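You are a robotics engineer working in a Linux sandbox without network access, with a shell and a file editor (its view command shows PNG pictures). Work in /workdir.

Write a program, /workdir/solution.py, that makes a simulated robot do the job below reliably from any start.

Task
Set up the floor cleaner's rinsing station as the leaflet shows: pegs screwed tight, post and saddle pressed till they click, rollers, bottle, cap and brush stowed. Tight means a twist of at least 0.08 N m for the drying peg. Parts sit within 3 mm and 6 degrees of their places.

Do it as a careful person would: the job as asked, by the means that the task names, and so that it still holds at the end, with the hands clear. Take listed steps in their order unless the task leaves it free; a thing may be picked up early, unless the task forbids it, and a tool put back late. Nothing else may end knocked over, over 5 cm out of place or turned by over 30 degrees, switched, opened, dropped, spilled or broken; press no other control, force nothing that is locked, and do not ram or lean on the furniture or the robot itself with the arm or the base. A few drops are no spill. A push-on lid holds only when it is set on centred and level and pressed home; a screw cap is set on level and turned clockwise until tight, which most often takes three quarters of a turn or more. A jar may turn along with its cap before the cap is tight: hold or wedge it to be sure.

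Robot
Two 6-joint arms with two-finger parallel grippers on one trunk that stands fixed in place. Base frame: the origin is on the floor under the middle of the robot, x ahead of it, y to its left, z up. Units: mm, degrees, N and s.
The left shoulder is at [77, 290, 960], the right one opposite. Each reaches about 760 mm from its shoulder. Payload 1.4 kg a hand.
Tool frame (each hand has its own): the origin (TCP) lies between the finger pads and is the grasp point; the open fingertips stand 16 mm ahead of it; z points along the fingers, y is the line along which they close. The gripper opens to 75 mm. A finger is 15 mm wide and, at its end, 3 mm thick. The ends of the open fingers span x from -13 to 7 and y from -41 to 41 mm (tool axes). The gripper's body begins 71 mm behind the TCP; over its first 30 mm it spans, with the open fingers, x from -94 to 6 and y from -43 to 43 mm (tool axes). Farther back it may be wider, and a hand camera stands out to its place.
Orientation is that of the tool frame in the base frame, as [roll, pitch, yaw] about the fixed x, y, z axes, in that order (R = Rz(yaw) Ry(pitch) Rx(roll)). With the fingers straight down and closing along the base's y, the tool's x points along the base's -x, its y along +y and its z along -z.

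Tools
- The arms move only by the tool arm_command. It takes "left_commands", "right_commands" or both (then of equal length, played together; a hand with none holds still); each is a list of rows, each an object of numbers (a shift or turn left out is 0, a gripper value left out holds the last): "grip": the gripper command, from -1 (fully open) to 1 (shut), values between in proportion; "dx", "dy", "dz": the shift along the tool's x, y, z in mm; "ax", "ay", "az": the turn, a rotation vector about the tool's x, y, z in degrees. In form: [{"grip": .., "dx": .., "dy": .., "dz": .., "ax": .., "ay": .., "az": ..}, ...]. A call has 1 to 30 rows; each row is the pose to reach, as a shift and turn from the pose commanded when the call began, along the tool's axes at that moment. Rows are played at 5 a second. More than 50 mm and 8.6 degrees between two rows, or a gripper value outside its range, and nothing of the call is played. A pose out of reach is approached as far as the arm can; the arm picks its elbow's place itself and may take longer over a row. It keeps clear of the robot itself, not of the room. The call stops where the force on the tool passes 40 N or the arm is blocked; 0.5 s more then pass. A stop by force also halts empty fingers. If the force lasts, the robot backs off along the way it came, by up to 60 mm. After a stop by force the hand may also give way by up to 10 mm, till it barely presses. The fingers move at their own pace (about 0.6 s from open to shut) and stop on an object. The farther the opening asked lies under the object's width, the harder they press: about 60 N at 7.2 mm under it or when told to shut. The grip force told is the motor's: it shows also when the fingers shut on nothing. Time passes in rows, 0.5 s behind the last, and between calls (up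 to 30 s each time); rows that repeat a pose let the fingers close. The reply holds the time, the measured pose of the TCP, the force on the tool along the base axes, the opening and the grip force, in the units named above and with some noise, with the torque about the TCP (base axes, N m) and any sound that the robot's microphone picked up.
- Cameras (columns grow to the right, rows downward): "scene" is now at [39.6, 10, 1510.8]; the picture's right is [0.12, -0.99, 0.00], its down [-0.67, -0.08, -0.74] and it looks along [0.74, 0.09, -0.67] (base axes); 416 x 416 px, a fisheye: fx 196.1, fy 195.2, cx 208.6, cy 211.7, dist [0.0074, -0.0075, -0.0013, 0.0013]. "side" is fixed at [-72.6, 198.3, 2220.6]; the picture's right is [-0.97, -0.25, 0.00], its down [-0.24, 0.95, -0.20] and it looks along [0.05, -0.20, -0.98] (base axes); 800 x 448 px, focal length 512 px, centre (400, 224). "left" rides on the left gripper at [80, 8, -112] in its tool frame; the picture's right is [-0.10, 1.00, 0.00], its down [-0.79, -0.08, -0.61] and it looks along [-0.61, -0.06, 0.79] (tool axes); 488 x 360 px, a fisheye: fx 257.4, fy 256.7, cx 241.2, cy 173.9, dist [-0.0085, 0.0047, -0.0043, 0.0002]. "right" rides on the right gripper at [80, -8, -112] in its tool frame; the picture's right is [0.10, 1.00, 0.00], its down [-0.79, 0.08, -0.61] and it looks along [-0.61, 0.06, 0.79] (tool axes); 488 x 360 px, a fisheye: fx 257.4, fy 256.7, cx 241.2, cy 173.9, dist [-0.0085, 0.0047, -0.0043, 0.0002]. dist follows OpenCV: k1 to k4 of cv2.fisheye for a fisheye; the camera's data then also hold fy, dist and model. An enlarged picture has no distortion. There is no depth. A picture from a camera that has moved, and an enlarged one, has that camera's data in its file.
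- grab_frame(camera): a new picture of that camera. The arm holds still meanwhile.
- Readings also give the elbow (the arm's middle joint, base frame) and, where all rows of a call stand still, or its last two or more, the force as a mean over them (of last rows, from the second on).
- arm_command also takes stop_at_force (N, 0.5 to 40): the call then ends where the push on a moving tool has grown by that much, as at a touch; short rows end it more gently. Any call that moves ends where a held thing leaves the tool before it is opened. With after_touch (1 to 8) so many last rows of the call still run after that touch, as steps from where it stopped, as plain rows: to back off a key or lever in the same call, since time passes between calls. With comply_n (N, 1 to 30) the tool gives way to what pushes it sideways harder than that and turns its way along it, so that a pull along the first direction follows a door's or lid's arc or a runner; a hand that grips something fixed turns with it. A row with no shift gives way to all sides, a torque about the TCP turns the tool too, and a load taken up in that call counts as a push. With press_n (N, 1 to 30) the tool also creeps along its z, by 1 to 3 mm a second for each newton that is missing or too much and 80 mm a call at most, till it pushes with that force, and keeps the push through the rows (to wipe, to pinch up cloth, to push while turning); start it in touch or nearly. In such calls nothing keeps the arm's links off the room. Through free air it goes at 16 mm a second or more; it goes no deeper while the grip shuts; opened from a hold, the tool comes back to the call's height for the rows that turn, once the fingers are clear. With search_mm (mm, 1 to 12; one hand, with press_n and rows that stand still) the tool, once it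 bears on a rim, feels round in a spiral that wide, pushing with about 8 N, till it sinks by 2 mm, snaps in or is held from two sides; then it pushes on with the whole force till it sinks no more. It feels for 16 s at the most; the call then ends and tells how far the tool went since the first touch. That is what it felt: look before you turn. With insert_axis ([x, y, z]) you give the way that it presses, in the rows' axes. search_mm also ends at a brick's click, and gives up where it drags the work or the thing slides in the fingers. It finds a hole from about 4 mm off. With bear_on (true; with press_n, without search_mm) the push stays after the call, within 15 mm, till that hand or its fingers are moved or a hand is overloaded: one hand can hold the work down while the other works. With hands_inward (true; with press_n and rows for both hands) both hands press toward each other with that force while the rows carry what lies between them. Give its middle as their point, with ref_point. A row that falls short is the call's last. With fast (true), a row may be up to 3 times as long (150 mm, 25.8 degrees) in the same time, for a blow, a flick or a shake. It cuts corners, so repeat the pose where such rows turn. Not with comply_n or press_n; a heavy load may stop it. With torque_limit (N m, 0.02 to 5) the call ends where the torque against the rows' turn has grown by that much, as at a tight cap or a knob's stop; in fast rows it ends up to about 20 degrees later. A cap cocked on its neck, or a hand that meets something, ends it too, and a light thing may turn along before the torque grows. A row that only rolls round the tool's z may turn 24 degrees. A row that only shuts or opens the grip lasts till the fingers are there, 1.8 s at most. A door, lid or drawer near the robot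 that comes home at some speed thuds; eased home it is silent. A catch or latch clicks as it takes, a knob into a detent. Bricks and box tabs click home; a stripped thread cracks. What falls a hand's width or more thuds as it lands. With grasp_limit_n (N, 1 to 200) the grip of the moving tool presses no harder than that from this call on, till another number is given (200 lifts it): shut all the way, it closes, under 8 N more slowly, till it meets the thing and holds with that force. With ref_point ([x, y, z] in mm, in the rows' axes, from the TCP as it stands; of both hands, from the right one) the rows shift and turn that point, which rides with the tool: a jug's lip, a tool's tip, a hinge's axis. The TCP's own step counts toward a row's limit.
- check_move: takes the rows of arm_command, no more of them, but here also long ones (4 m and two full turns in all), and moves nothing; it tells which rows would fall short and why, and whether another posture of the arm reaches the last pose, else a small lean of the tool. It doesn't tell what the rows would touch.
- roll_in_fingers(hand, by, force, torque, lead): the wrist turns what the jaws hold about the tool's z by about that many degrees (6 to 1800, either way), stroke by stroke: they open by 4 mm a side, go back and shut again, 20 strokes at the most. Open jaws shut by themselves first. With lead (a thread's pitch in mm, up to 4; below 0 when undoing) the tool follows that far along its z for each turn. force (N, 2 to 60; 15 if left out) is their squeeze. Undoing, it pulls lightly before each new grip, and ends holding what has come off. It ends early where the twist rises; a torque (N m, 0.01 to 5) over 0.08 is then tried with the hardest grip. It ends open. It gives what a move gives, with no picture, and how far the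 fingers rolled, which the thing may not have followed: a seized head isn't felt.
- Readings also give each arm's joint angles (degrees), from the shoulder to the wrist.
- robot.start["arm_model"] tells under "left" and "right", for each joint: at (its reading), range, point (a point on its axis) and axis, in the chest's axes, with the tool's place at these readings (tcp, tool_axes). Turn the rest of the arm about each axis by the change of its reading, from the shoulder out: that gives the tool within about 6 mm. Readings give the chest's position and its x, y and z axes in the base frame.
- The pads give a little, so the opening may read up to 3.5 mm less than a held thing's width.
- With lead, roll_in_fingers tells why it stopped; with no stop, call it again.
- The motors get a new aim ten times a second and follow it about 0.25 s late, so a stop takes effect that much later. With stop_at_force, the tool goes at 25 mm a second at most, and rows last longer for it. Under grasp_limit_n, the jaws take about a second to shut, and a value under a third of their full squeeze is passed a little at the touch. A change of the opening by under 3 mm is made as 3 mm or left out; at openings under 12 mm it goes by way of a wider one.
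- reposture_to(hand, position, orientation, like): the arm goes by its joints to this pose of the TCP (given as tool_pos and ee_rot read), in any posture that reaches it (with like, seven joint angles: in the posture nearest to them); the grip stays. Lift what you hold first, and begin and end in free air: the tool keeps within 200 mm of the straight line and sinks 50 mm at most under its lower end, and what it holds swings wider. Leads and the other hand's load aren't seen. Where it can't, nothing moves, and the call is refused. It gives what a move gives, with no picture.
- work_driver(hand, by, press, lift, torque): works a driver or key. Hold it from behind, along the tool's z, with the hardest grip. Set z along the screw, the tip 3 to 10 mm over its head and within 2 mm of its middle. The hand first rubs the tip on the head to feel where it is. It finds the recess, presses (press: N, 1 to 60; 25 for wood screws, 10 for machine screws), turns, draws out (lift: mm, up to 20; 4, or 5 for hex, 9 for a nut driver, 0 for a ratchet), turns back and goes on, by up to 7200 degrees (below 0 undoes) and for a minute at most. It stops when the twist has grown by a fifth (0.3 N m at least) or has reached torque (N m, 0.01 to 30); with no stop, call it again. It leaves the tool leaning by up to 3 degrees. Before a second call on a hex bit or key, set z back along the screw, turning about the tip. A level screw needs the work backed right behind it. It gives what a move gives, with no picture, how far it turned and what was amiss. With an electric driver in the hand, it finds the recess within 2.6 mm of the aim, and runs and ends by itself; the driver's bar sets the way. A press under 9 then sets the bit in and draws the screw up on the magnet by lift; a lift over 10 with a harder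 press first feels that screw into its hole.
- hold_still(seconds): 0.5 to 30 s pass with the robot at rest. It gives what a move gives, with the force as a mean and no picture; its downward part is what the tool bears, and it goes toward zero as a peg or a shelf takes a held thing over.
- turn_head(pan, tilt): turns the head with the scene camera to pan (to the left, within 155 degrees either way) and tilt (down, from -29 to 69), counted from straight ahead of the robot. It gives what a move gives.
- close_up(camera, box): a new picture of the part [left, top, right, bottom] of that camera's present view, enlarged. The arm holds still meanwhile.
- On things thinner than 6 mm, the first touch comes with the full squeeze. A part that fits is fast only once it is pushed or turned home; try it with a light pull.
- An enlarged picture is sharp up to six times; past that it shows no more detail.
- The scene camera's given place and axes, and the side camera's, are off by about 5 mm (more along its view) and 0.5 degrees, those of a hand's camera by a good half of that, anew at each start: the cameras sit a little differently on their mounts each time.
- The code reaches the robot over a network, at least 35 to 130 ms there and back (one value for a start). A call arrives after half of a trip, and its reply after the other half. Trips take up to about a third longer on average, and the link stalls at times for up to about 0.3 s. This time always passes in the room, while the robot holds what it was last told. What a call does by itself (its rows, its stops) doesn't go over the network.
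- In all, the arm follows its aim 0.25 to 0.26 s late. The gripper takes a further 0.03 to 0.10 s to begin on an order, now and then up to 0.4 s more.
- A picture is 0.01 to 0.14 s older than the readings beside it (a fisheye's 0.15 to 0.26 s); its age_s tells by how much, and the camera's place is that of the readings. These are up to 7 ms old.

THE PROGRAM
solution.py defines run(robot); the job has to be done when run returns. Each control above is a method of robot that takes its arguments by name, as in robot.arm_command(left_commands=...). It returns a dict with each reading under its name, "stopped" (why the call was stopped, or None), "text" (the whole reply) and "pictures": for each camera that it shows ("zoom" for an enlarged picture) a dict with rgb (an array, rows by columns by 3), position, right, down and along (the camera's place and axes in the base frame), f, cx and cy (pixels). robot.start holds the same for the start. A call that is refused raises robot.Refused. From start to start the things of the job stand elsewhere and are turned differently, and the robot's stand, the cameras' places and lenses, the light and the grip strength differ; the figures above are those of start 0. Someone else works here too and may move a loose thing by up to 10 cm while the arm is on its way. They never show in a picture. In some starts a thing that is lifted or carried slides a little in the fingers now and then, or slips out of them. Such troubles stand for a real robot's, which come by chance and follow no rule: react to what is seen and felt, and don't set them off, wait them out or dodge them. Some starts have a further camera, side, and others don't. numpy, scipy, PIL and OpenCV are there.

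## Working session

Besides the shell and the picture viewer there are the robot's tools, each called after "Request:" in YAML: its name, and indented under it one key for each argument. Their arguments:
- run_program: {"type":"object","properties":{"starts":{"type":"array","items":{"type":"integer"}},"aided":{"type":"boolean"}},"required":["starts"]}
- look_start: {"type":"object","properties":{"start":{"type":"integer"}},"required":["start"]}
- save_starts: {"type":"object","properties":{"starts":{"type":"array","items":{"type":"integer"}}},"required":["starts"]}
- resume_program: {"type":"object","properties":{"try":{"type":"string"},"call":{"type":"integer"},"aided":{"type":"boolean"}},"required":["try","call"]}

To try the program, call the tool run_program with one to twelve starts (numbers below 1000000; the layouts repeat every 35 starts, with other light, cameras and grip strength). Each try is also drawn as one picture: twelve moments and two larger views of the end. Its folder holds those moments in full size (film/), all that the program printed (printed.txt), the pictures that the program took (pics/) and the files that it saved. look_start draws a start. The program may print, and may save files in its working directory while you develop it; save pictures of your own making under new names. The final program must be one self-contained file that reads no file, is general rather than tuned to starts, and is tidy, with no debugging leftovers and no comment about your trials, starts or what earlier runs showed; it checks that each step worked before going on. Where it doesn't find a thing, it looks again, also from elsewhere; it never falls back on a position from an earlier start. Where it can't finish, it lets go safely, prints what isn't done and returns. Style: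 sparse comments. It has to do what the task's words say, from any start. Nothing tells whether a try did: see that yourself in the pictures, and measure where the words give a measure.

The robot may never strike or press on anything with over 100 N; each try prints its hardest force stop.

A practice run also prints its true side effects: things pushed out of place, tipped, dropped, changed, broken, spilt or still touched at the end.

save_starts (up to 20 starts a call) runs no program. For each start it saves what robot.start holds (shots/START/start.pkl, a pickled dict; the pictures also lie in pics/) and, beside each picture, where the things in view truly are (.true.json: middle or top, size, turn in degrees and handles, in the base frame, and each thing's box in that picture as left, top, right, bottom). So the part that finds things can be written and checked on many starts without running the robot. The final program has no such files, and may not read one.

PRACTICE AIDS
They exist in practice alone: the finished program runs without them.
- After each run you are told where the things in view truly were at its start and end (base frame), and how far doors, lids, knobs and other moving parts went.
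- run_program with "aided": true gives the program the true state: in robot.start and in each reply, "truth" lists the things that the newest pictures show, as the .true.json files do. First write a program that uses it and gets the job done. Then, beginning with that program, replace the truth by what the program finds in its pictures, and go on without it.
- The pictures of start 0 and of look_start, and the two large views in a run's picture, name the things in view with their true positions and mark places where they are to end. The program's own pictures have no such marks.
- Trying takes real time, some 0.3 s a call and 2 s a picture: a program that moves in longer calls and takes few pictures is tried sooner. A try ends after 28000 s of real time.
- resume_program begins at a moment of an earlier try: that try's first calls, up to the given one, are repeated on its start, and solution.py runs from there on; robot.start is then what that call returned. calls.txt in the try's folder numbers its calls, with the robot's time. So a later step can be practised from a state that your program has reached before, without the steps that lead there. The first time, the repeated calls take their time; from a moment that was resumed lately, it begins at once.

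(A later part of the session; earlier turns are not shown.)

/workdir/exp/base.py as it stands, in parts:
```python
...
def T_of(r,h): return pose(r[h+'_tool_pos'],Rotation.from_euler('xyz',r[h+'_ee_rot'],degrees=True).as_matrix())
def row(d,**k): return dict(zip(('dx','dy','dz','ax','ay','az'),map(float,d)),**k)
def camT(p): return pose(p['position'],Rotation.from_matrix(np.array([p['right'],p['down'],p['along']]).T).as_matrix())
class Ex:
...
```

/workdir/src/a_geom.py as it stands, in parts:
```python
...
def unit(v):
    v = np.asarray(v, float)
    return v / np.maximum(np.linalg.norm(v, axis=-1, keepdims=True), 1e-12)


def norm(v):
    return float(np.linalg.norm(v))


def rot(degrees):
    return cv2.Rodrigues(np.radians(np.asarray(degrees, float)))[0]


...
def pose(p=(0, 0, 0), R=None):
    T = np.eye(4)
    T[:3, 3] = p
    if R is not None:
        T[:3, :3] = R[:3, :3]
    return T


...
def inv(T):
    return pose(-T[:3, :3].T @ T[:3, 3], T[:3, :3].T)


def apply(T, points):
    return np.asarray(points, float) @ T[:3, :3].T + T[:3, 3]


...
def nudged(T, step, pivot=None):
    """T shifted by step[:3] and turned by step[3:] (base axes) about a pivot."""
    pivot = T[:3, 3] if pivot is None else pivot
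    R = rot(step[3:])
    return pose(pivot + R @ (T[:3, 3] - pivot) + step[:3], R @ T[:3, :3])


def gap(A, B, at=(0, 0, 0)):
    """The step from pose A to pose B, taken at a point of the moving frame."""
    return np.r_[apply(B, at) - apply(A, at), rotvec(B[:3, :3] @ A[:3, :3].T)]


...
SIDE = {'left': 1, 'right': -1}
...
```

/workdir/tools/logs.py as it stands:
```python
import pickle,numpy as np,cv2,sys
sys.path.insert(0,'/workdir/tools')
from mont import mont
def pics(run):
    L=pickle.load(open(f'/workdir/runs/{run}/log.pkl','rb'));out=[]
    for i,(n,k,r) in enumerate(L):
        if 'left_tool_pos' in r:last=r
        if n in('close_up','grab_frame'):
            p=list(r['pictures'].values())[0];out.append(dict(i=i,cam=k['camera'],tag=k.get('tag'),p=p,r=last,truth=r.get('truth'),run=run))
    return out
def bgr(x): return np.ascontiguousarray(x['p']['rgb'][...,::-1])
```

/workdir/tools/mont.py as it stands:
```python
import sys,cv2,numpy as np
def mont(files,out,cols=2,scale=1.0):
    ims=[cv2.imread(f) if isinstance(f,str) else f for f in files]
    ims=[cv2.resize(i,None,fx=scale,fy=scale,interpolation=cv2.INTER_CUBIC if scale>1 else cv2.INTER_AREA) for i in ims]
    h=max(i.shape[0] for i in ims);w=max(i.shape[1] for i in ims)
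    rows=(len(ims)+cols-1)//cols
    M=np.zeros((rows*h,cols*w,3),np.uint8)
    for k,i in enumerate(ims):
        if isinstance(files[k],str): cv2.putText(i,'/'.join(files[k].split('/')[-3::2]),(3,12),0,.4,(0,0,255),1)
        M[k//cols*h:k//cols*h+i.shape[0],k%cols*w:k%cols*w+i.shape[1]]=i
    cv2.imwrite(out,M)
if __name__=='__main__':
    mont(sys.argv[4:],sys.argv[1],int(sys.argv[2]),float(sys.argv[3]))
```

View /workdir/v/a.png

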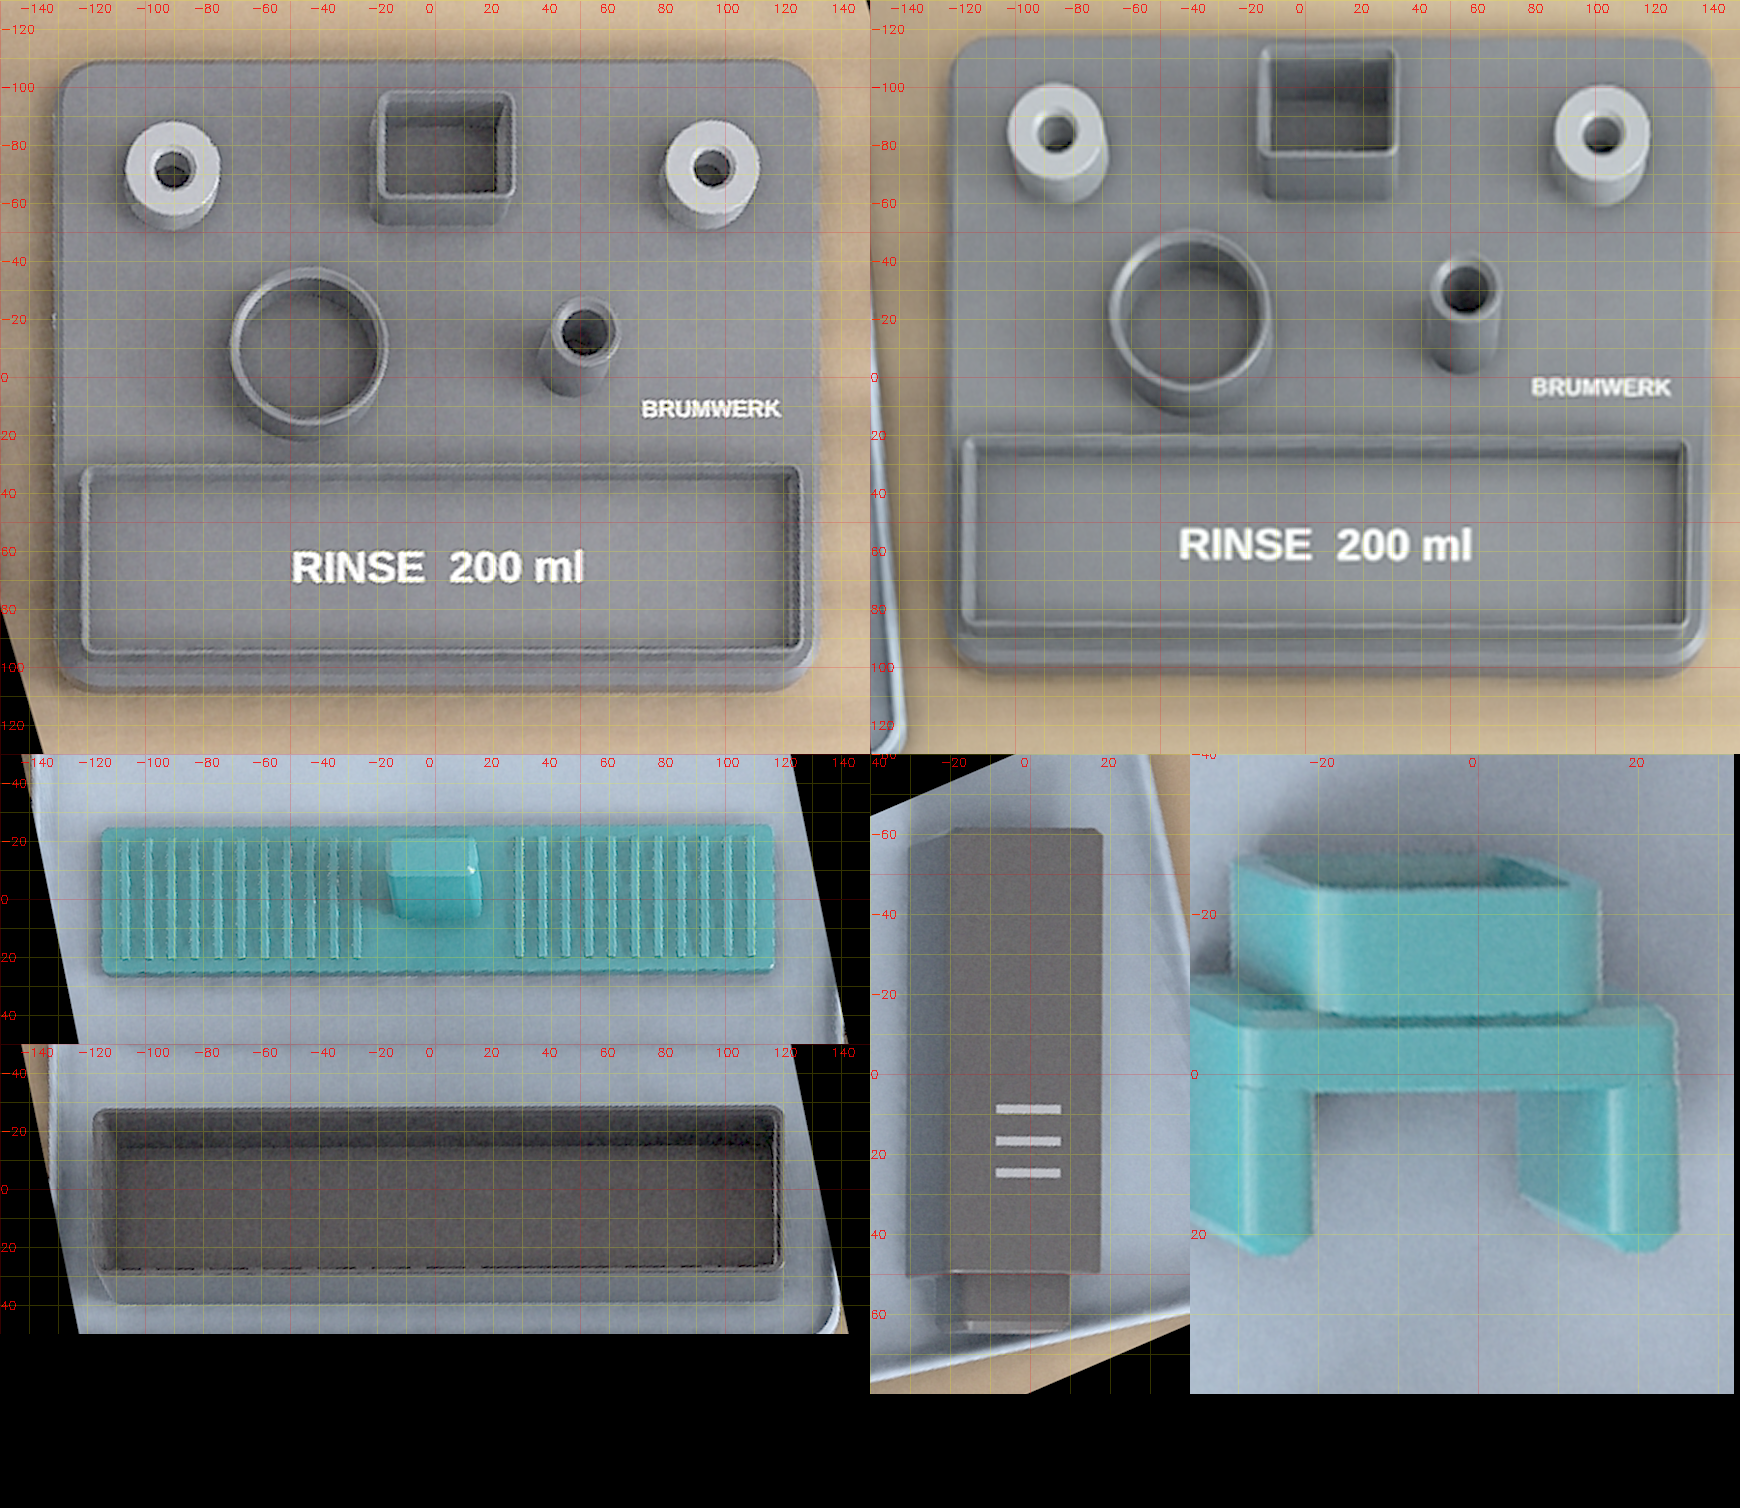

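```bash
cd /workdir; cat > src/b_shape.py <<'E'


# ---------------------------------------------------------------- shapes

def loft(sections, tint=None, steps=3):
    """Vertex rings through rounded rectangles (x0, x1, y0, y1, corner radius, z), closed at both ends."""
    angles = np.radians([90 * k + 90 * i / steps for k in range(4) for i in range(steps + 1)])
    rings = []
    for x0, x1, y0, y1, r, z in sections:
        corners = [(x1 - r, y1 - r), (x0 + r, y1 - r), (x0 + r, y0 + r), (x1 - r, y0 + r)]
        xy = np.repeat(corners, steps + 1, axis=0) + r * np.c_[np.cos(angles), np.sin(angles)]
        rings.append(np.c_[xy, np.full(len(xy), z)])
    first, last = (np.tile(ring.mean(0), (len(ring), 1)) for ring in (rings[0], rings[-1]))
    return np.array([first] + rings + [last]), tint


def lathe(profile, tint=None, x=0, y=0, steps=8):
    return loft([(x - r, x + r, y - r, y + r, r, z) for r, z in profile], tint, steps)


def block(width, depth, radius, profile, tint=None, x=0, y=0):
    """A rounded rectangle swept along a profile of (inset, z)."""
    a, b = width / 2, depth / 2
    return loft([(x - a + i, x + a - i, y - b + i, y + b - i, max(radius - i, 0.01), z) for i, z in profile], tint)


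def box(x0, x1, y0, y1, z0, z1):
    return loft([(x0, x1, y0, y1, 0.01, z) for z in (z0, z1)], steps=1)


def moved(T, solid):
    return apply(T, solid[0]), solid[1]


class Shape:
    """A mesh of flat quadrangles, with the edges that a camera can see."""

    def __init__(self, *solids):
        quads, normals, tints, edges, flanks, creases = [], [], [], [], [], []
        for V, tint in solids:
            W = np.roll(V, -1, axis=1)
            Q = np.stack([V[:-1], W[:-1], W[1:], V[1:]], axis=2)
            N = np.cross(Q[:, :, 2] - Q[:, :, 0], Q[:, :, 3] - Q[:, :, 1])
            real = np.linalg.norm(N, axis=2).max(0) > 1e-6
            Q, N = Q[:, real], unit(N[:, real])
            quads.append(Q.reshape(-1, 4, 3))
            normals.append(N.reshape(-1, 3))
            tints += [tint] * len(quads[-1])
            for ends, a, b, sharp in ((Q[1:, :, :2], N[:-1], N[1:], True),
                                      (Q[:, :, ::3], N, np.roll(N, 1, axis=1), False)):
                edges.append(ends.reshape(-1, 2, 3))
                flanks.append(np.stack([a, b], axis=2).reshape(-1, 2, 3))
                creases.append(((a * b).sum(2) < 0.88).ravel() & sharp)
        self.quads, self.normals, self.tints = np.vstack(quads), np.vstack(normals), np.array(tints)
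        self.edges, self.flanks, self.creases = np.vstack(edges), np.vstack(flanks), np.hstack(creases)
        self.centres = self.quads.mean(1)
        self.radii = np.linalg.norm(self.quads - self.centres[:, None], axis=2).max(1)
        self.low, self.high = self.quads.min((0, 1)), self.quads.max((0, 1))
        self.middle, self.size = (self.low + self.high) / 2, norm(self.high - self.low)
        self.corners = np.array(list(itertools.product(*zip(self.low, self.high))))

    def hides(self, eye, points):
        """Which points the shape hides from the eye, all given in the shape's frame."""
        hidden = np.zeros(len(points), bool)
        length = np.linalg.norm(points - eye, axis=1)
        rays = (points - eye) / length[:, None]
        slabs = (np.array([self.low, self.high]) - eye)[:, None] / np.where(rays == 0, 1e-9, rays)
        enter, leave = slabs.min(0).max(1), slabs.max(0).min(1)
        near = np.flatnonzero((enter <= leave) & (enter < length) & (leave > 0))
        if not len(near):
            return hidden
        height = ((self.centres - eye) * self.normals).sum(1)
        front = np.flatnonzero(height < -1e-6)
        towards = self.centres[front] - eye
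        cone = (towards ** 2).sum(1) - self.radii[front] ** 2
        i, j = np.nonzero(rays[near] @ towards.T > np.where(cone > 0, np.sqrt(np.abs(cone)), -np.inf))
        i, j = near[i], front[j]
        depth = height[j] / np.minimum((rays[i] * self.normals[j]).sum(1), -1e-9)
        before = depth < length[i] - 0.7
        i, j = i[before], j[before]
        spokes = self.quads[j] - (eye + rays[i] * depth[before, None])[:, None]
        inside = (np.cross(spokes, np.roll(spokes, -1, axis=1)) * self.normals[j, None]).sum(2) > -1e-9
        hidden[i[inside.all(1)]] = True
        return hidden

    def outline(self, eye, count):
        """Evenly spread places on the contours and creases, as edge numbers and fractions."""
        sight = eye - self.edges[:, 0]
        facing = (self.flanks * sight[:, None]).sum(2) > 0
        drawn = np.flatnonzero((facing[:, 0] != facing[:, 1]) | (facing[:, 0] & self.creases))
        along = self.edges[drawn, 1] - self.edges[drawn, 0]
        length = np.linalg.norm(np.cross(along, unit(sight[drawn])), axis=1)
        total = np.cumsum(length)
        marks = (np.arange(count) + 0.5) * total[-1] / count
        k = np.searchsorted(total, marks)
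        return drawn[k], 1 - (total[k] - marks) / length[k]

    def on_edges(self, index, fraction):
        along = self.edges[index, 1] - self.edges[index, 0]
        return self.edges[index, 0] + along * fraction[:, None], unit(along)
E
cat > src/d_vision.py <<'E'


# ---------------------------------------------------------------- fitting shapes to pictures

class Frame:
    """A pose to estimate. Its spread (mm, degrees) counts along the parent's axes, about a point of its own."""

    def __init__(self, local, spread=None, parent=None, pivot=(0, 0, 0)):
        self.prior = self.local = local
        self.parent, self.pivot = parent, pivot
        self.covariance = spread if np.ndim(spread) != 1 else np.diag(np.square(spread))

    @property
    def world(self):
        return self.parent.world @ self.local if self.parent else self.local

    def chain(self):
        return ([self] if self.covariance is not None else []) + (self.parent.chain() if self.parent else [])

    def motion(self, points):
        """How world points that ride on this frame move with its six values."""
        axes = self.parent.world[:3, :3] if self.parent else np.eye(3)
        arm = points - apply(self.world, self.pivot)
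        swing = np.cross(axes.T, arm[:, None]).transpose(0, 2, 1) * (math.pi / 180)
        return np.concatenate([np.broadcast_to(axes, swing.shape), swing], axis=2)


def camera_pose(picture):
    axes = np.array([picture['right'], picture['down'], picture['along']], float).T
    return pose(picture['position'], Rotation.from_matrix(axes).as_matrix())


def sample(image, uv):
    uv = np.asarray(uv, np.float32)
    return cv2.remap(image, uv[..., 0], uv[..., 1], cv2.INTER_LINEAR, borderMode=cv2.BORDER_REPLICATE)


class View:
    """An undistorted picture and the frame of its camera."""
    DIRECTIONS = 8

    def __init__(self, picture, frame):
        self.rgb, self.f, self.frame = np.ascontiguousarray(picture['rgb']), float(picture['f']), frame
        self.centre = np.array([picture['cx'], picture['cy']], float) - 0.5
        self.extent = np.array(self.rgb.shape[1::-1])
        self.tone = cv2.GaussianBlur(np.sqrt(self.rgb.astype(np.float32) + 12) * 16, (0, 0), 0.9)
        gx, gy = (cv2.Sobel(self.tone, cv2.CV_32F, *order, scale=1 / 8) for order in ((1, 0), (0, 1)))
        mean = np.full((1, 3), 1 / 3, np.float32)
        xx, yy, xy = (cv2.GaussianBlur(cv2.transform(v, mean), (3, 3), 0) for v in (gx * gx, gy * gy, gx * gy))
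        self.slope = np.dstack([xx - yy, 2 * xy])
        self.grain = max(0.25, float(np.percentile(np.sqrt(xx + yy)[::4, ::4], 35)))
        self.maps = {}

    def project(self, points):
        p = apply(inv(self.frame.world), points)
        return p[..., :2] / np.maximum(p[..., 2:], 1e-3) * self.f + self.centre

    def contains(self, uv, border=4):
        return ((uv > border) & (uv < self.extent - 1 - border)).all(-1)

    def edge_map(self, cell):
        """Nearness to an edge, for each direction of edge, on a grid of so many pixels."""
        if cell not in self.maps:
            power, twice = cv2.cartToPolar(self.slope[..., 0], self.slope[..., 1])
            size = np.sqrt(power)
            crest = size / (cv2.dilate(size, np.ones((3, 3))) + 1e-6)
            strength = crest ** 2 * np.maximum(size - self.grain, 0) / (size + 2 * self.grain)
            layers = []
            for k in range(self.DIRECTIONS):
                off = np.abs(twice * (self.DIRECTIONS / (2 * math.pi)) - k)
                layer = strength * np.clip(1.5 - np.minimum(off, self.DIRECTIONS - off) * 1.2, 0, 1)
                layer = cv2.dilate(layer, np.ones((cell + 1, cell + 1)))[::cell, ::cell]
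                layers.append(cv2.GaussianBlur(layer, (0, 0), 0.8))
            layers = np.array(layers)
            self.maps[cell] = np.pad(layers - 0.8 * layers.mean(0), ((0, 0), (1, 1), (1, 1)))
        return self.maps[cell]

    def edge_score(self, uv, across, cell):
        """Mean nearness to edges of like direction, for many placings of an outline."""
        layers = self.edge_map(cell)
        k = np.rint(np.arctan2(across[..., 1], across[..., 0]) * self.DIRECTIONS / math.pi).astype(int)
        u = np.clip(uv[..., 0] / cell + 1.5, 0, layers.shape[2] - 1).astype(int)
        v = np.clip(uv[..., 1] / cell + 1.5, 0, layers.shape[1] - 1).astype(int)
        return layers[k % self.DIRECTIONS, v, u].mean(-1)

    def edges_near(self, uv, across, reach):
        """Offsets and strengths of the edges that cross short lines through the given pixels."""
        t = np.arange(-reach - 2, reach + 3)
        line = uv[:, None] + t[:, None] * across[:, None]
        side = across[:, None, ::-1] * (1, -1)
        profile = sum(sample(self.tone, line + s * side) for s in (-2, 0, 2)) / 3
        g = np.sqrt(((profile[:, 2:] - profile[:, :-2]) ** 2).mean(2)) / 2
        a, b, c = g[:, :-2], g[:, 1:-1], g[:, 2:]
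        slope = unit(sample(self.slope, line[:, 2:-2]))
        twice = np.c_[across[:, 0] ** 2 - across[:, 1] ** 2, 2 * across[:, 0] * across[:, 1]]
        peak = (b > a) & (b >= c) & ((slope * twice[:, None]).sum(2) > 0.6)
        offset = t[2:-2] + np.clip((a - c) / np.minimum(2 * (a - 2 * b + c), -1e-6), -0.5, 0.5)
        return offset, peak * np.maximum(b - 1.2 * self.grain, 0) / (b + 3 * self.grain)


class Body:
    def __init__(self, shape, frame):
        self.shape, self.frame = shape, frame


def unhidden(eye, points, bodies):
    seen = np.ones(len(points), bool)
    for body in bodies:
        back = inv(body.frame.world)
        seen[seen] = ~body.shape.hides(apply(back, eye), apply(back, points[seen]))
    return seen


class Trace:
    """The visible edges of one body in one view."""

    def __init__(self, view, body, blockers, count=None):
        self.view, self.body, self.blockers = view, body, [body] + [b for b in blockers if b is not body]
        self.count = count or int(np.clip(5 * body.shape.size, 400, 1300))
        self.support = 0.0
        self.draw()

    def draw(self):
        T, eye, shape = self.body.frame.world, self.view.frame.world[:3, 3], self.body.shape
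        self.places = shape.outline(apply(inv(T), eye), self.count)
        points, tangents = shape.on_edges(*self.places)
        seen = self.view.contains(self.view.project(apply(T, points)))
        seen[seen] = unhidden(eye, apply(T, points[seen]), self.blockers)
        self.points, self.tangents, self.seen = points[seen], tangents[seen], seen

    def pixels(self):
        return self.view.project(apply(self.body.frame.world, self.points))

    def directions(self):
        ahead = self.view.project(apply(self.body.frame.world, self.points + 0.1 * self.tangents))
        return unit(ahead - self.pixels())[:, ::-1] * (1, -1)

    def jacobian(self, frames):
        C, points = self.view.frame.world, apply(self.body.frame.world, self.points)
        p = apply(inv(C), points)
        lens = (C[:3, :2].T - (p[:, :2] / p[:, 2:])[:, :, None] * C[:3, 2]) * (self.view.f / p[:, 2, None, None])
        J = np.zeros((len(points), 2, 6 * len(frames)))
        carriers, holders = self.body.frame.chain(), self.view.frame.chain()
        for k, frame in enumerate(frames):
            sign = (frame in carriers) - (frame in holders)
            if sign:
                J[:, :, 6 * k:6 * k + 6] = sign * lens @ frame.motion(points)
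        self.scale = self.view.f / p[:, 2]
        return J

    def seek(self, frames, reach):
        self.start, self.across = self.pixels(), self.directions()
        self.offsets, self.strengths = self.view.edges_near(self.start, self.across, reach)
        self.rates = (self.jacobian(frames) * self.across[:, :, None]).sum(1)

    def pull(self, blur):
        """Distance to the likely edge at each point, and its weight."""
        tolerance = np.hypot(0.6, 0.2 * self.scale)
        d = self.offsets - ((self.pixels() - self.start) * self.across).sum(1)[:, None]
        w = self.strengths * np.exp(-0.5 * (d / (blur * tolerance[:, None])) ** 2)
        total = w.sum(1)
        self.support = float((w.max(1) / (w.max(1) + 0.15)).mean())
        points_per_error = max(4.0, len(d) / 40)
        return (w * d).sum(1) / (total + 1e-9), total / (total + 0.2) / tolerance ** 2 / points_per_error


class Fit:
    """Moves frames until the outlines of bodies lie on the edges in the views."""

    def __init__(self, frames):
        self.frames, self.traces = list(frames), []
        self.stiffness = np.zeros((6 * len(self.frames),) * 2)
        for k, frame in enumerate(self.frames):
            self.stiffness[6 * k:6 * k + 6, 6 * k:6 * k + 6] = np.linalg.inv(frame.covariance)
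        self.covariance = np.linalg.inv(self.stiffness)
        self.random = np.random.default_rng(0)

    def strain(self):
        return np.concatenate([gap(f.prior, f.local, f.pivot) for f in self.frames])

    def step(self, values):
        for frame, v in zip(self.frames, values.reshape(-1, 6)):
            frame.local = nudged(frame.local, v, apply(frame.local, frame.pivot))

    def spread(self, frame):
        k = 6 * self.frames.index(frame)
        return self.covariance[k:k + 6, k:k + 6]

    def search(self, trace):
        """Annealed random search over all that is still uncertain."""
        few = slice(None, None, max(1, len(trace.points) // 170))
        uv, across = trace.pixels()[few].astype(np.float32), trace.directions()[few]
        root = np.linalg.cholesky((self.covariance + self.covariance.T) / 2)
        U, S, V = np.linalg.svd(trace.jacobian(self.frames)[few].reshape(-1, len(root)) @ root, full_matrices=False)
        modes, sizes = (U[:, :6] * S[:6]).T.astype(np.float32), S[:6] / math.sqrt(len(uv))
        if sizes[0] < 1.0:
            return
        tries = self.random.normal(size=(int(np.clip(150 * sizes[0], 500, 4000)), 6)) * 1.2
        cells = [c for c in (16, 8, 8, 4, 4) if c < sizes[0] * 0.8] + [2, 2, 2]
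        for cell in cells:
            tries[-1] = 0
            score = trace.view.edge_score(uv + (tries.astype(np.float32) @ modes).reshape(len(tries), -1, 2), across, cell)
            best = tries[np.argsort(0.003 * (tries ** 2).sum(1) - score)[:40]]
            jitter = self.random.normal(size=(800, 6)) * np.minimum(0.5, 0.5 * cell / (sizes + 1e-9))
            tries = np.vstack([best, np.tile(best, (20, 1)) + jitter])
        self.step(root @ V[:6].T @ best[0])
        if norm(best[0] * sizes) > 4:
            trace.draw()

    def settle(self, blurs):
        for trace in self.traces:
            trace.seek(self.frames, 7)
        for blur in blurs:
            H, g = self.stiffness.copy(), -self.stiffness @ self.strain()
            for trace in self.traces:
                distance, weight = trace.pull(blur)
                H += trace.rates.T @ (trace.rates * weight[:, None])
                g += trace.rates.T @ (distance * weight)
            self.covariance = np.linalg.inv(H)
            self.step(1.3 * self.covariance @ g)

    def add(self, view, body, blockers=(), least=0.25):
        """Takes in one body in one view, unless too little of its outline is found there."""
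        trace = Trace(view, body, blockers)
        before = [f.local for f in self.frames], self.covariance
        if len(trace.points) >= 25:
            self.search(trace)
        if len(trace.points) >= 25:
            self.traces.append(trace)
            self.settle((2.5, 2, 1.5, 1.2, 1, 1, 1))
            if trace.support >= least:
                return trace
            self.traces.pop()
        for frame, local in zip(self.frames, before[0]):
            frame.local = local
        self.covariance = before[1]
        return None
E
cat > tools/shapes_dev.py <<'E'
PAR={
'foot':dict(t=12,r=14,c=2,bx=92,by=66,br=16.5,bh=27,bi=6,bc=2,sy=70,sw=48,sd=38,sr=5,sh=38,si=3.5,sc=2,rx=-45,ry=4,rr=27.5,rh=26,ri=24,rc=2,hx=48,hy=4,hr=11.5,hh=48,hi=7.5,hc=2,fy=-66,fw=249,fd=67,fr=6,fh=19,fi=3.5,fc=2,scz=2,rcz=2,hcz=2,fcz=2,bcz=2),
'trough':dict(r=4,w=2.5,c=1.5,b=3,t=1),
'plate':dict(r=3,t=4,tw=32,td=14,tr=4,tc=2),
'post':dict(r=4,h=112,c=1.5,sw=28,sd=20,sr=3,sc=1.5,z0=70,dz=8,lw=16,lh=2.4),
'saddle':dict(sw=36,sd=28,sr=5,sh=17,si=3.5,sc=2,ph=26,pr=4,pd=30,pc=1.5,ew=9,er=3,ec=2,ed=30),
'peg':dict(r=9,tr=5,tz=86),
'roller':dict(r=27,tr=26,hr=10,hc=2,z=136,h=139),
'bottle':dict(r=23,z1=84,z2=98,nr=12,cr=13,c=1.5,bc=2),
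'cap':dict(r=17.5,tr=17.5,c=1.5),
'brush':dict(r=6.5,z=98,hr=11),
}
def mk(n,p):
    globals().update({'_'+k:v for k,v in p.items()})
    if n=='foot': return Shape(block(264,216,_r,[(0,0),(0,_t-_c),(_c,_t)],'dark'),
        *[lathe([(_br,_t),(_br,_bh),(_bi+_bc,_bh),(_bi,_bh-_bcz),(_bi,_t)],'pale',s*_bx,_by) for s in(-1,1)],
        block(_sw,_sd,_sr,[(0,_t),(0,_sh),(_si-_sc,_sh),(_si,_sh-_scz),(_si,_t+.1)],'dark',0,_sy),
        lathe([(_rr,_t),(_rr,_rh),(_ri+_rc,_rh),(_ri,_rh-_rcz),(_ri,_t+.1)],'dark',_rx,_ry),
        lathe([(_hr,_t),(_hr,_hh),(_hi+_hc,_hh),(_hi,_hh-_hcz),(_hi,_t+.1)],'dark',_hx,_hy),
        block(_fw,_fd,_fr,[(0,_t),(0,_fh),(_fi-_fc,_fh),(_fi,_fh-_fcz),(_fi,_t+.1)],'dark',0,_fy))
    if n=='trough': return Shape(block(240,58,_r,[(_c,0),(0,_c),(0,42),(_w-_t,42),(_w,42-_t),(_w,_b)],'dark'))
    if n=='plate': return Shape(block(232,50,_r,[(0,0),(0,_t)],'teal'),block(_tw,_td,_tr,[(0,_t),(0,52-_tc),(_tc,52)],'teal'))
    if n=='post': return Shape(block(40,30,_r,[(_c,0),(0,_c),(0,_h)],'dark'),block(_sw,_sd,_sr,[(0,_h),(0,126-_sc),(_sc,126)],'dark'),*[box(-_lw/2,_lw/2,14.9,15.1,_z0+k*_dz-_lh/2,_z0+k*_dz+_lh/2) for k in range(3)])
    if n=='saddle': return Shape(block(_sw,_sd,_sr,[(_si,14),(_si,_sc),(_si-_sc,0),(0,0),(0,_sh)],'teal'),block(56,_pd,_pr,[(_pc,_sh),(0,_sh+_pc),(0,_ph)],'teal'),*[block(_ew,_ed,_er,[(0,_ph),(0,46-_ec),(_ec,46)],'teal',s*(28-_ew/2)) for s in(-1,1)])
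    if n=='peg': return Shape(lathe([(_r,12),(_r,_tz),(_tr,92)],'pale'))
    if n=='roller': return Shape(lathe([(_r,0),(_r,_z),(_tr,_h),(_hr+_hc,_h),(_hr,_h-_hc),(_hr,60)],'pale'))
    if n=='bottle': return Shape(lathe([(_r-_bc,0),(_r,_bc),(_r,_z1),(_nr,_z2)],'blue'),lathe([(_cr,_z2),(_cr,119-_c),(_cr-_c,119)],'dark'))
    if n=='cap': return Shape(lathe([(_r,0),(_tr,22-_c),(_tr-_c,22)],'orange'))
    if n=='brush': return Shape(lathe([(_r,20),(_r,_z)],'yellow'),lathe([(_hr,_z),(_hr,134)],'pale'))
E
cat > tools/fitdev.py <<'E'
import sys;sys.path.insert(0,'/workdir/tools')
from logs import *
for f in('src/a_geom','exp/base','src/b_shape','src/d_vision','tools/shapes_dev'):exec(open(f'/workdir/{f}.py').read())
import json,os
np.set_printoptions(precision=2,suppress=True,linewidth=200)
if os.path.exists('/workdir/tools/par.json'):
    for k,v in json.load(open('/workdir/tools/par.json')).items():PAR[k].update({a:b for a,b in v.items() if a in PAR[k]})
SH={n:mk(n,p) for n,p in PAR.items()}
def true_pose(t):
    n=t['name'].split()[-1];R=rot(Z*t['yaw'])@rot(X*t['tilt'])
    return n,pose(np.array(t['centre'])-R@(Z*t['size'][2]/2),R)
def overlay(view,traces,k=2,crop=True,size=None):
    im=view.rgb[...,::-1];im=(255*(im/255.)**.6).astype('u1')
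    uv=np.vstack([t.pixels() for t in traces]);lo=np.maximum(uv.min(0)-12,0).astype(int);hi=np.minimum(uv.max(0)+12,view.extent).astype(int)
    if not crop:lo=np.zeros(2,int);hi=view.extent
    if size:k=size/(hi-lo).max()
    im=cv2.resize(im[lo[1]:hi[1],lo[0]:hi[0]],None,fx=k,fy=k,interpolation=cv2.INTER_CUBIC)
    for u in (uv-lo+.5)*k-.5:cv2.circle(im,tuple((u*16).astype(int)),14,(0,0,255),-1,cv2.LINE_AA,4)
    return im
def world(run):
    P=pics(run);tr=[x for x in P if x['tag']=='whole'][0]['truth']
    B=[]
    for t in tr:
        n,T=true_pose(t)
        if n in SH:b=Body(SH[n],Frame(T,(.3,.3,.05,.01,.01,.3),pivot=SH[n].middle));b.n=n;b.name=t['name'];B.append(b)
    return P,B
def view_of(x):
    C=camT(x['p'])
    if x['cam'] in SIDE:
        T=T_of(x['r'],x['cam']);F=Frame(T,(6,6,6,3,3,3));return View(x['p'],Frame(inv(T)@C,None,F)),F
    F=Frame(C,(4,4,5,.4,.4,.4));return View(x['p'],F),F
E
python3 - <<'E'
import sys;sys.path.insert(0,'tools')
from fitdev import *
P,B=world('004_start0');ims=[]
for x in P:
    if x['tag'] in('cal','station foot'):
        t0=time.time();v,F=view_of(x);f=Fit([F]);t=f.add(v,B[0],B,0)
        print(x['cam'],len(t.points),'%.2f'%t.support,f.strain(),'%.2f %.2f'%(v.grain,time.time()-t0));ims.append(overlay(v,[t],size=580))
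mont(ims[:4]+ims[-2:],'v/a.png',3,1)
E
```

```text
scene 1175 0.51 [-2.46  1.83  3.86  0.26  0.48  0.42] 0.67 0.05
side 1191 0.53 [-0.8   0.44  2.87  0.02  0.03 -0.01] 0.76 0.06
left 1131 0.46 [-1.22  3.71 -2.76  2.96 -0.27 -2.3 ] 0.66 0.07
left 1083 0.50 [ 1.49  3.48 -0.03  2.56  0.44 -2.76] 0.57 0.06
left 1162 0.48 [-0.03  0.89 -0.39  2.95 -0.52 -2.66] 0.56 0.06
left 1050 0.47 [-0.43 -5.97 -5.47  2.72  0.56 -2.2 ] 0.56 0.05
left 1100 0.43 [ 3.98  0.78 -2.48  2.14 -0.56 -2.88] 0.58 0.05
left 1159 0.50 [ 0.83  2.93 -0.76  2.27  0.41 -2.67] 0.62 0.06
left 1155 0.45 [ 6.09 -0.4  -1.12  2.64  0.07 -3.06] 0.55 0.05
left 1113 0.46 [-1.57  0.99 -0.96  2.62  0.65 -2.56] 0.60 0.05
left 1089 0.41 [ 1.74  2.7  -2.05  2.9  -0.39 -2.87] 0.58 0.05
left 1154 0.44 [-2.79 -0.78 -3.79  2.87 -0.36 -2.28] 0.65 0.06
left 1119 0.47 [ 1.38 -4.08 -3.34  2.28  0.95 -2.36] 0.55 0.05
left 1146 0.50 [-0.92  3.55 -2.96  2.45  0.03 -2.43] 0.63 0.06
left 1141 0.48 [ 2.42 -0.53 -0.01  2.51 -0.51 -2.95] 0.58 0.06
left 1037 0.45 [ 9.07  1.31 -3.49  1.26  1.64 -3.21] 0.56 0.05
right 980 0.43 [-0.75  0.32 -1.95  2.02 -0.04  1.64] 0.91 0.06
right 1095 0.48 [ 0.54  2.24  4.4   1.26 -0.46  1.17] 0.92 0.06
right 987 0.42 [-0.62  2.11  1.35  1.53  0.07  1.25] 0.91 0.06
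right 1072 0.43 [ 3.92 -1.04  2.85  1.98  0.23  1.94] 0.97 0.05
right 1038 0.47 [4.4  1.33 1.24 1.96 0.2  1.22] 0.91 0.06
right 1113 0.42 [-1.9   2.44 -0.19  1.04 -1.5   1.21] 1.01 0.07
right 1112 0.42 [-3.66  3.2  -2.98  1.31 -0.39  1.2 ] 0.98 0.06
right 1060 0.42 [ 2.98  1.19 -2.2   2.38  1.2   1.44] 0.93 0.06
right 984 0.45 [ 2.54  1.71  3.25  1.31 -0.32  1.16] 0.93 0.06
right 1063 0.51 [ 8.26  0.86 -0.95  1.79  0.55  0.63] 0.90 0.05
right 1051 0.40 [-3.1   3.23  0.59  1.03 -1.21  0.74] 0.97 0.05
right 1005 0.48 [2.98 4.82 1.49 1.3  0.56 0.91] 0.90 0.05
right 1158 0.39 [-2.95  0.23  0.52  1.31 -0.11  1.47] 1.06 0.06
right 1122 0.43 [0.87 0.45 1.24 1.79 0.32 1.71] 1.03 0.05
```

View /workdir/v/a.png

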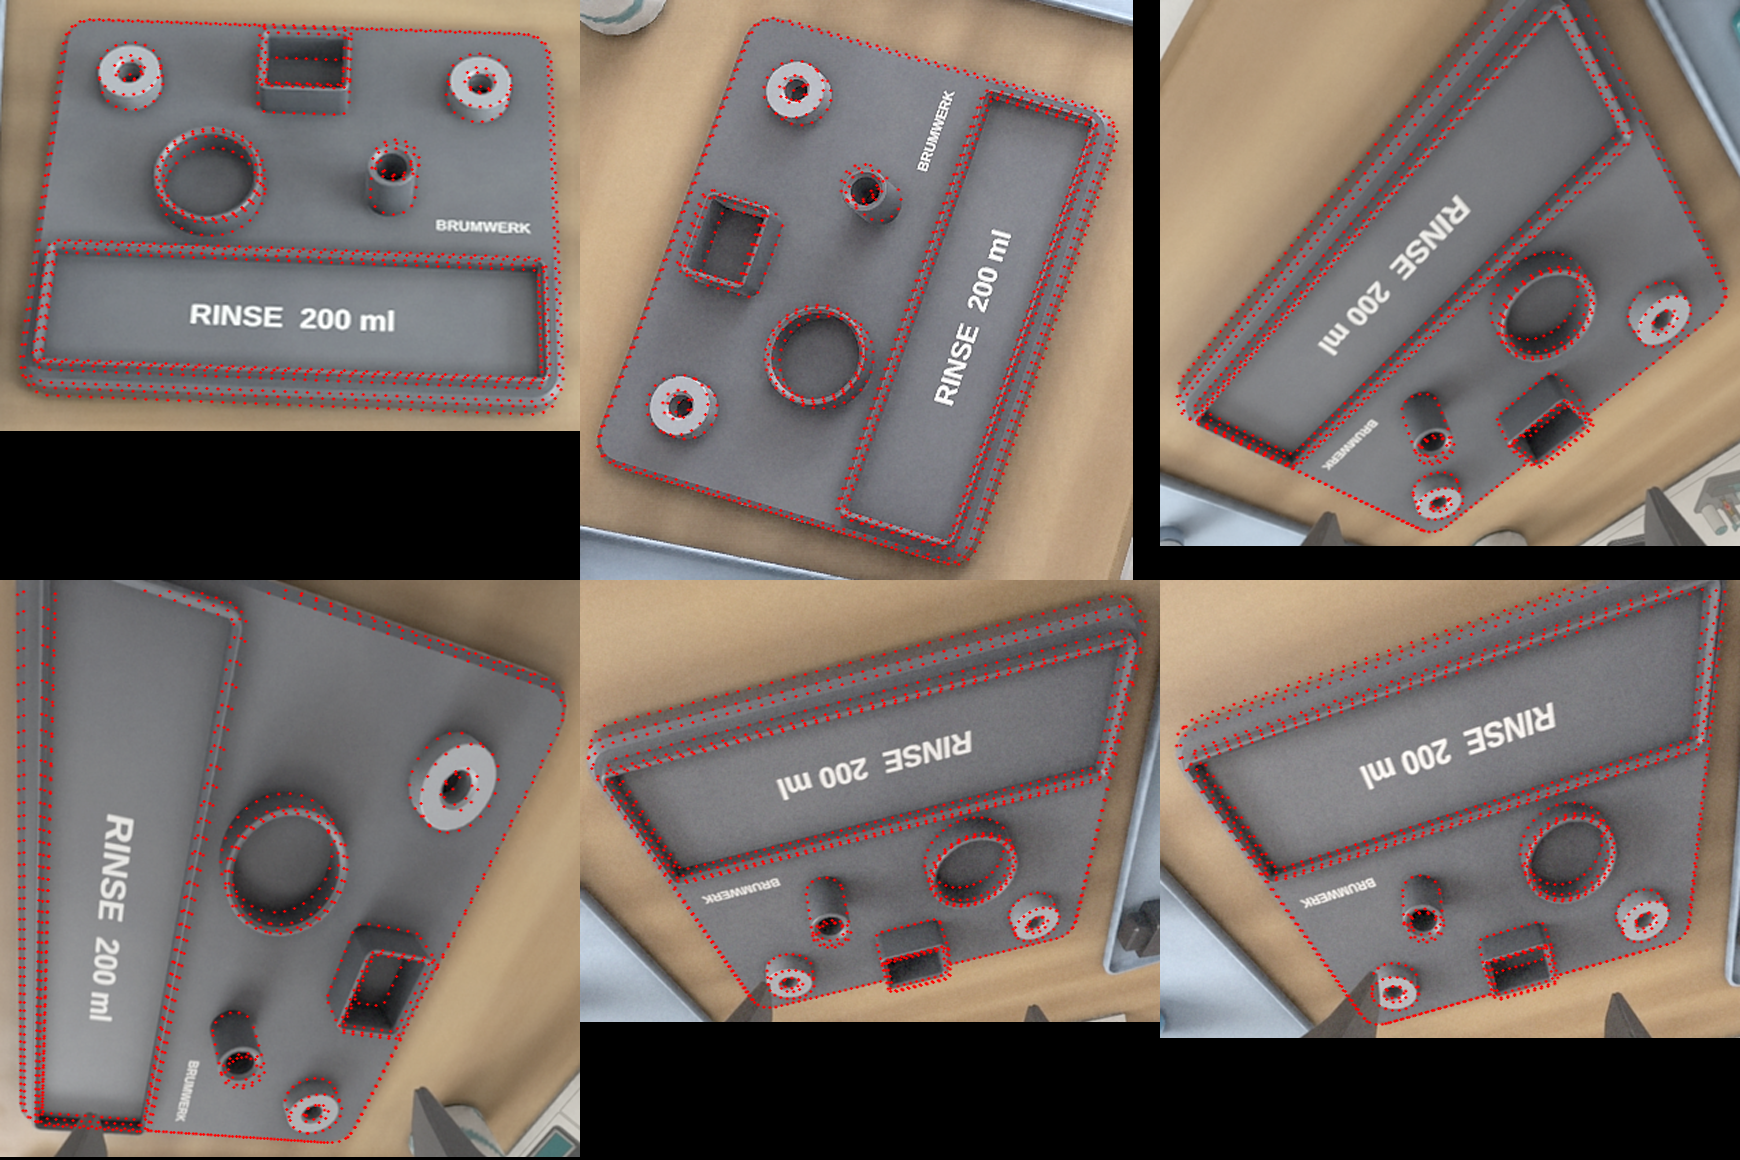

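```bash
cd /workdir; cat > tools/fitpar.py <<'E'
import sys;sys.path.insert(0,'/workdir/tools')
from fitdev import *
def fitpar(n,obs,its=(3,3,2.5,2,2,1.5,1.5,1,1,1,1),fixed=()):
    p=PAR[n];keys=[k for k in p if k not in fixed]
    for it,blur in enumerate(its):
        S=mk(n,p);D=[mk(n,dict(p,**{k:p[k]+.01})) for k in keys]
        H=np.eye(len(keys))*1.;g=np.zeros(len(keys));sup=[];out=[]
        for v,F,b,B in obs:
            b.shape=S;f=Fit([F])
            if it in(0,4):F.local=F.prior;t=f.add(v,b,B,0)
            else:
                t=Trace(v,b,B);f.traces=[t]
                if len(t.points)<25:continue
                f.settle((blur,blur))
            if t is None:continue
            t.seek([F],12);t.pull(1);sup.append(t.support);out.append((v,t));d,w=t.pull(blur)
            base=t.pixels();J=np.array([((v.project(apply(b.frame.world,s.on_edges(*t.places)[0][t.seen]))-base)*t.across).sum(1)/.01 for s in D]).T
            A=t.rates;Hi=np.linalg.inv(A.T@(A*w[:,None])+f.stiffness);Bm=J.T@(A*w[:,None])
            H+=J.T@(J*w[:,None])-Bm@Hi@Bm.T;g+=J.T@(w*d)-Bm@Hi@(A.T@(w*d)-f.stiffness@f.strain())
        dx=np.clip(1.8*np.linalg.solve(H,g),-1.5,1.5)
        for k,x in zip(keys,dx):p[k]+=float(x)
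    print(n,'support %.2f'%np.mean(sup),np.sort(sup)[:3],{k:round(v,1) for k,v in p.items()})
    SH[n]=mk(n,p);json.dump(PAR,open('/workdir/tools/par.json','w'))
    return out
if __name__=='__main__':
    W=[world(f'004_start{s}') for s in(0,3,5,12)];ims=[]
    for n in sys.argv[1:]:
        obs=[]
        for P,B in W:
            for x in P:
                c=[b for b in B if b.n==n and (b.name==x['tag'] or (n=='foot' and x['tag']=='cal' and x['i']%4<2))]
                if c:
                    v,F=view_of(x);b=min(c,key=lambda b:norm(v.project(apply(b.frame.world,b.shape.middle))-v.extent/2));obs.append((v,F,b,B))
        out=fitpar(n,obs)
        hand=[o for o in out if o[0].extent[0]==488];oth=[o for o in out if o[0].extent[0]!=488]
        ims+=[overlay(v,[t],size=870 if n=='foot' else 430) for v,t in ((hand[::len(hand)//3][:3]+oth[1:2]) if len(sys.argv)<6 else (hand[1:2]+oth[:1]))]
    mont(ims,'/workdir/v/a.png',2 if n=='foot' else 4,1)
E
time python3 tools/fitpar.py foot;python3 tools/fitpar.py foot
```

```text
foot support 0.64 [0.51 0.56 0.56] {'t': 15.0, 'r': 15.3, 'c': 3.0, 'bx': 92.0, 'by': 63.8, 'br': 15.9, 'bh': 28.7, 'bi': 6.7, 'bc': -0.5, 'sy': 68.2, 'sw': 45.1, 'sd': 35.4, 'sr': 3.6, 'sh': 39.7, 'si': 2.3, 'sc': 1.9, 'rx': -46.0, 'ry': 1.9, 'rr': 26.9, 'rh': 31.6, 'ri': 23.7, 'rc': 0.0, 'hx': 46.0, 'hy': 1.9, 'hr': 12.0, 'hh': 47.6, 'hi': 9.7, 'hc': -0.0, 'fy': -67.4, 'fw': 245.4, 'fd': 63.8, 'fr': 4.3, 'fh': 25.2, 'fi': 2.2, 'fc': 2.2, 'scz': 3.7, 'rcz': 0.2, 'hcz': -0.7, 'fcz': 11.2, 'bcz': 1.6}
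foot support 0.64 [0.51 0.55 0.57] {'t': 15.1, 'r': 15.3, 'c': 3.0, 'bx': 92.0, 'by': 63.8, 'br': 15.9, 'bh': 28.8, 'bi': 6.7, 'bc': -0.5, 'sy': 68.3, 'sw': 45.0, 'sd': 35.3, 'sr': 3.6, 'sh': 39.8, 'si': 2.2, 'sc': 2.0, 'rx': -46.0, 'ry': 1.9, 'rr': 27.0, 'rh': 31.8, 'ri': 23.7, 'rc': 0.0, 'hx': 46.0, 'hy': 1.9, 'hr': 12.0, 'hh': 47.7, 'hi': 9.7, 'hc': -0.0, 'fy': -67.4, 'fw': 245.5, 'fd': 63.9, 'fr': 4.4, 'fh': 25.2, 'fi': 2.5, 'fc': 2.4, 'scz': 3.4, 'rcz': 2.7, 'hcz': -0.6, 'fcz': 11.9, 'bcz': 2.1}
real	0m23.901s
user	0m44.678s
sys	0m1.222s
```

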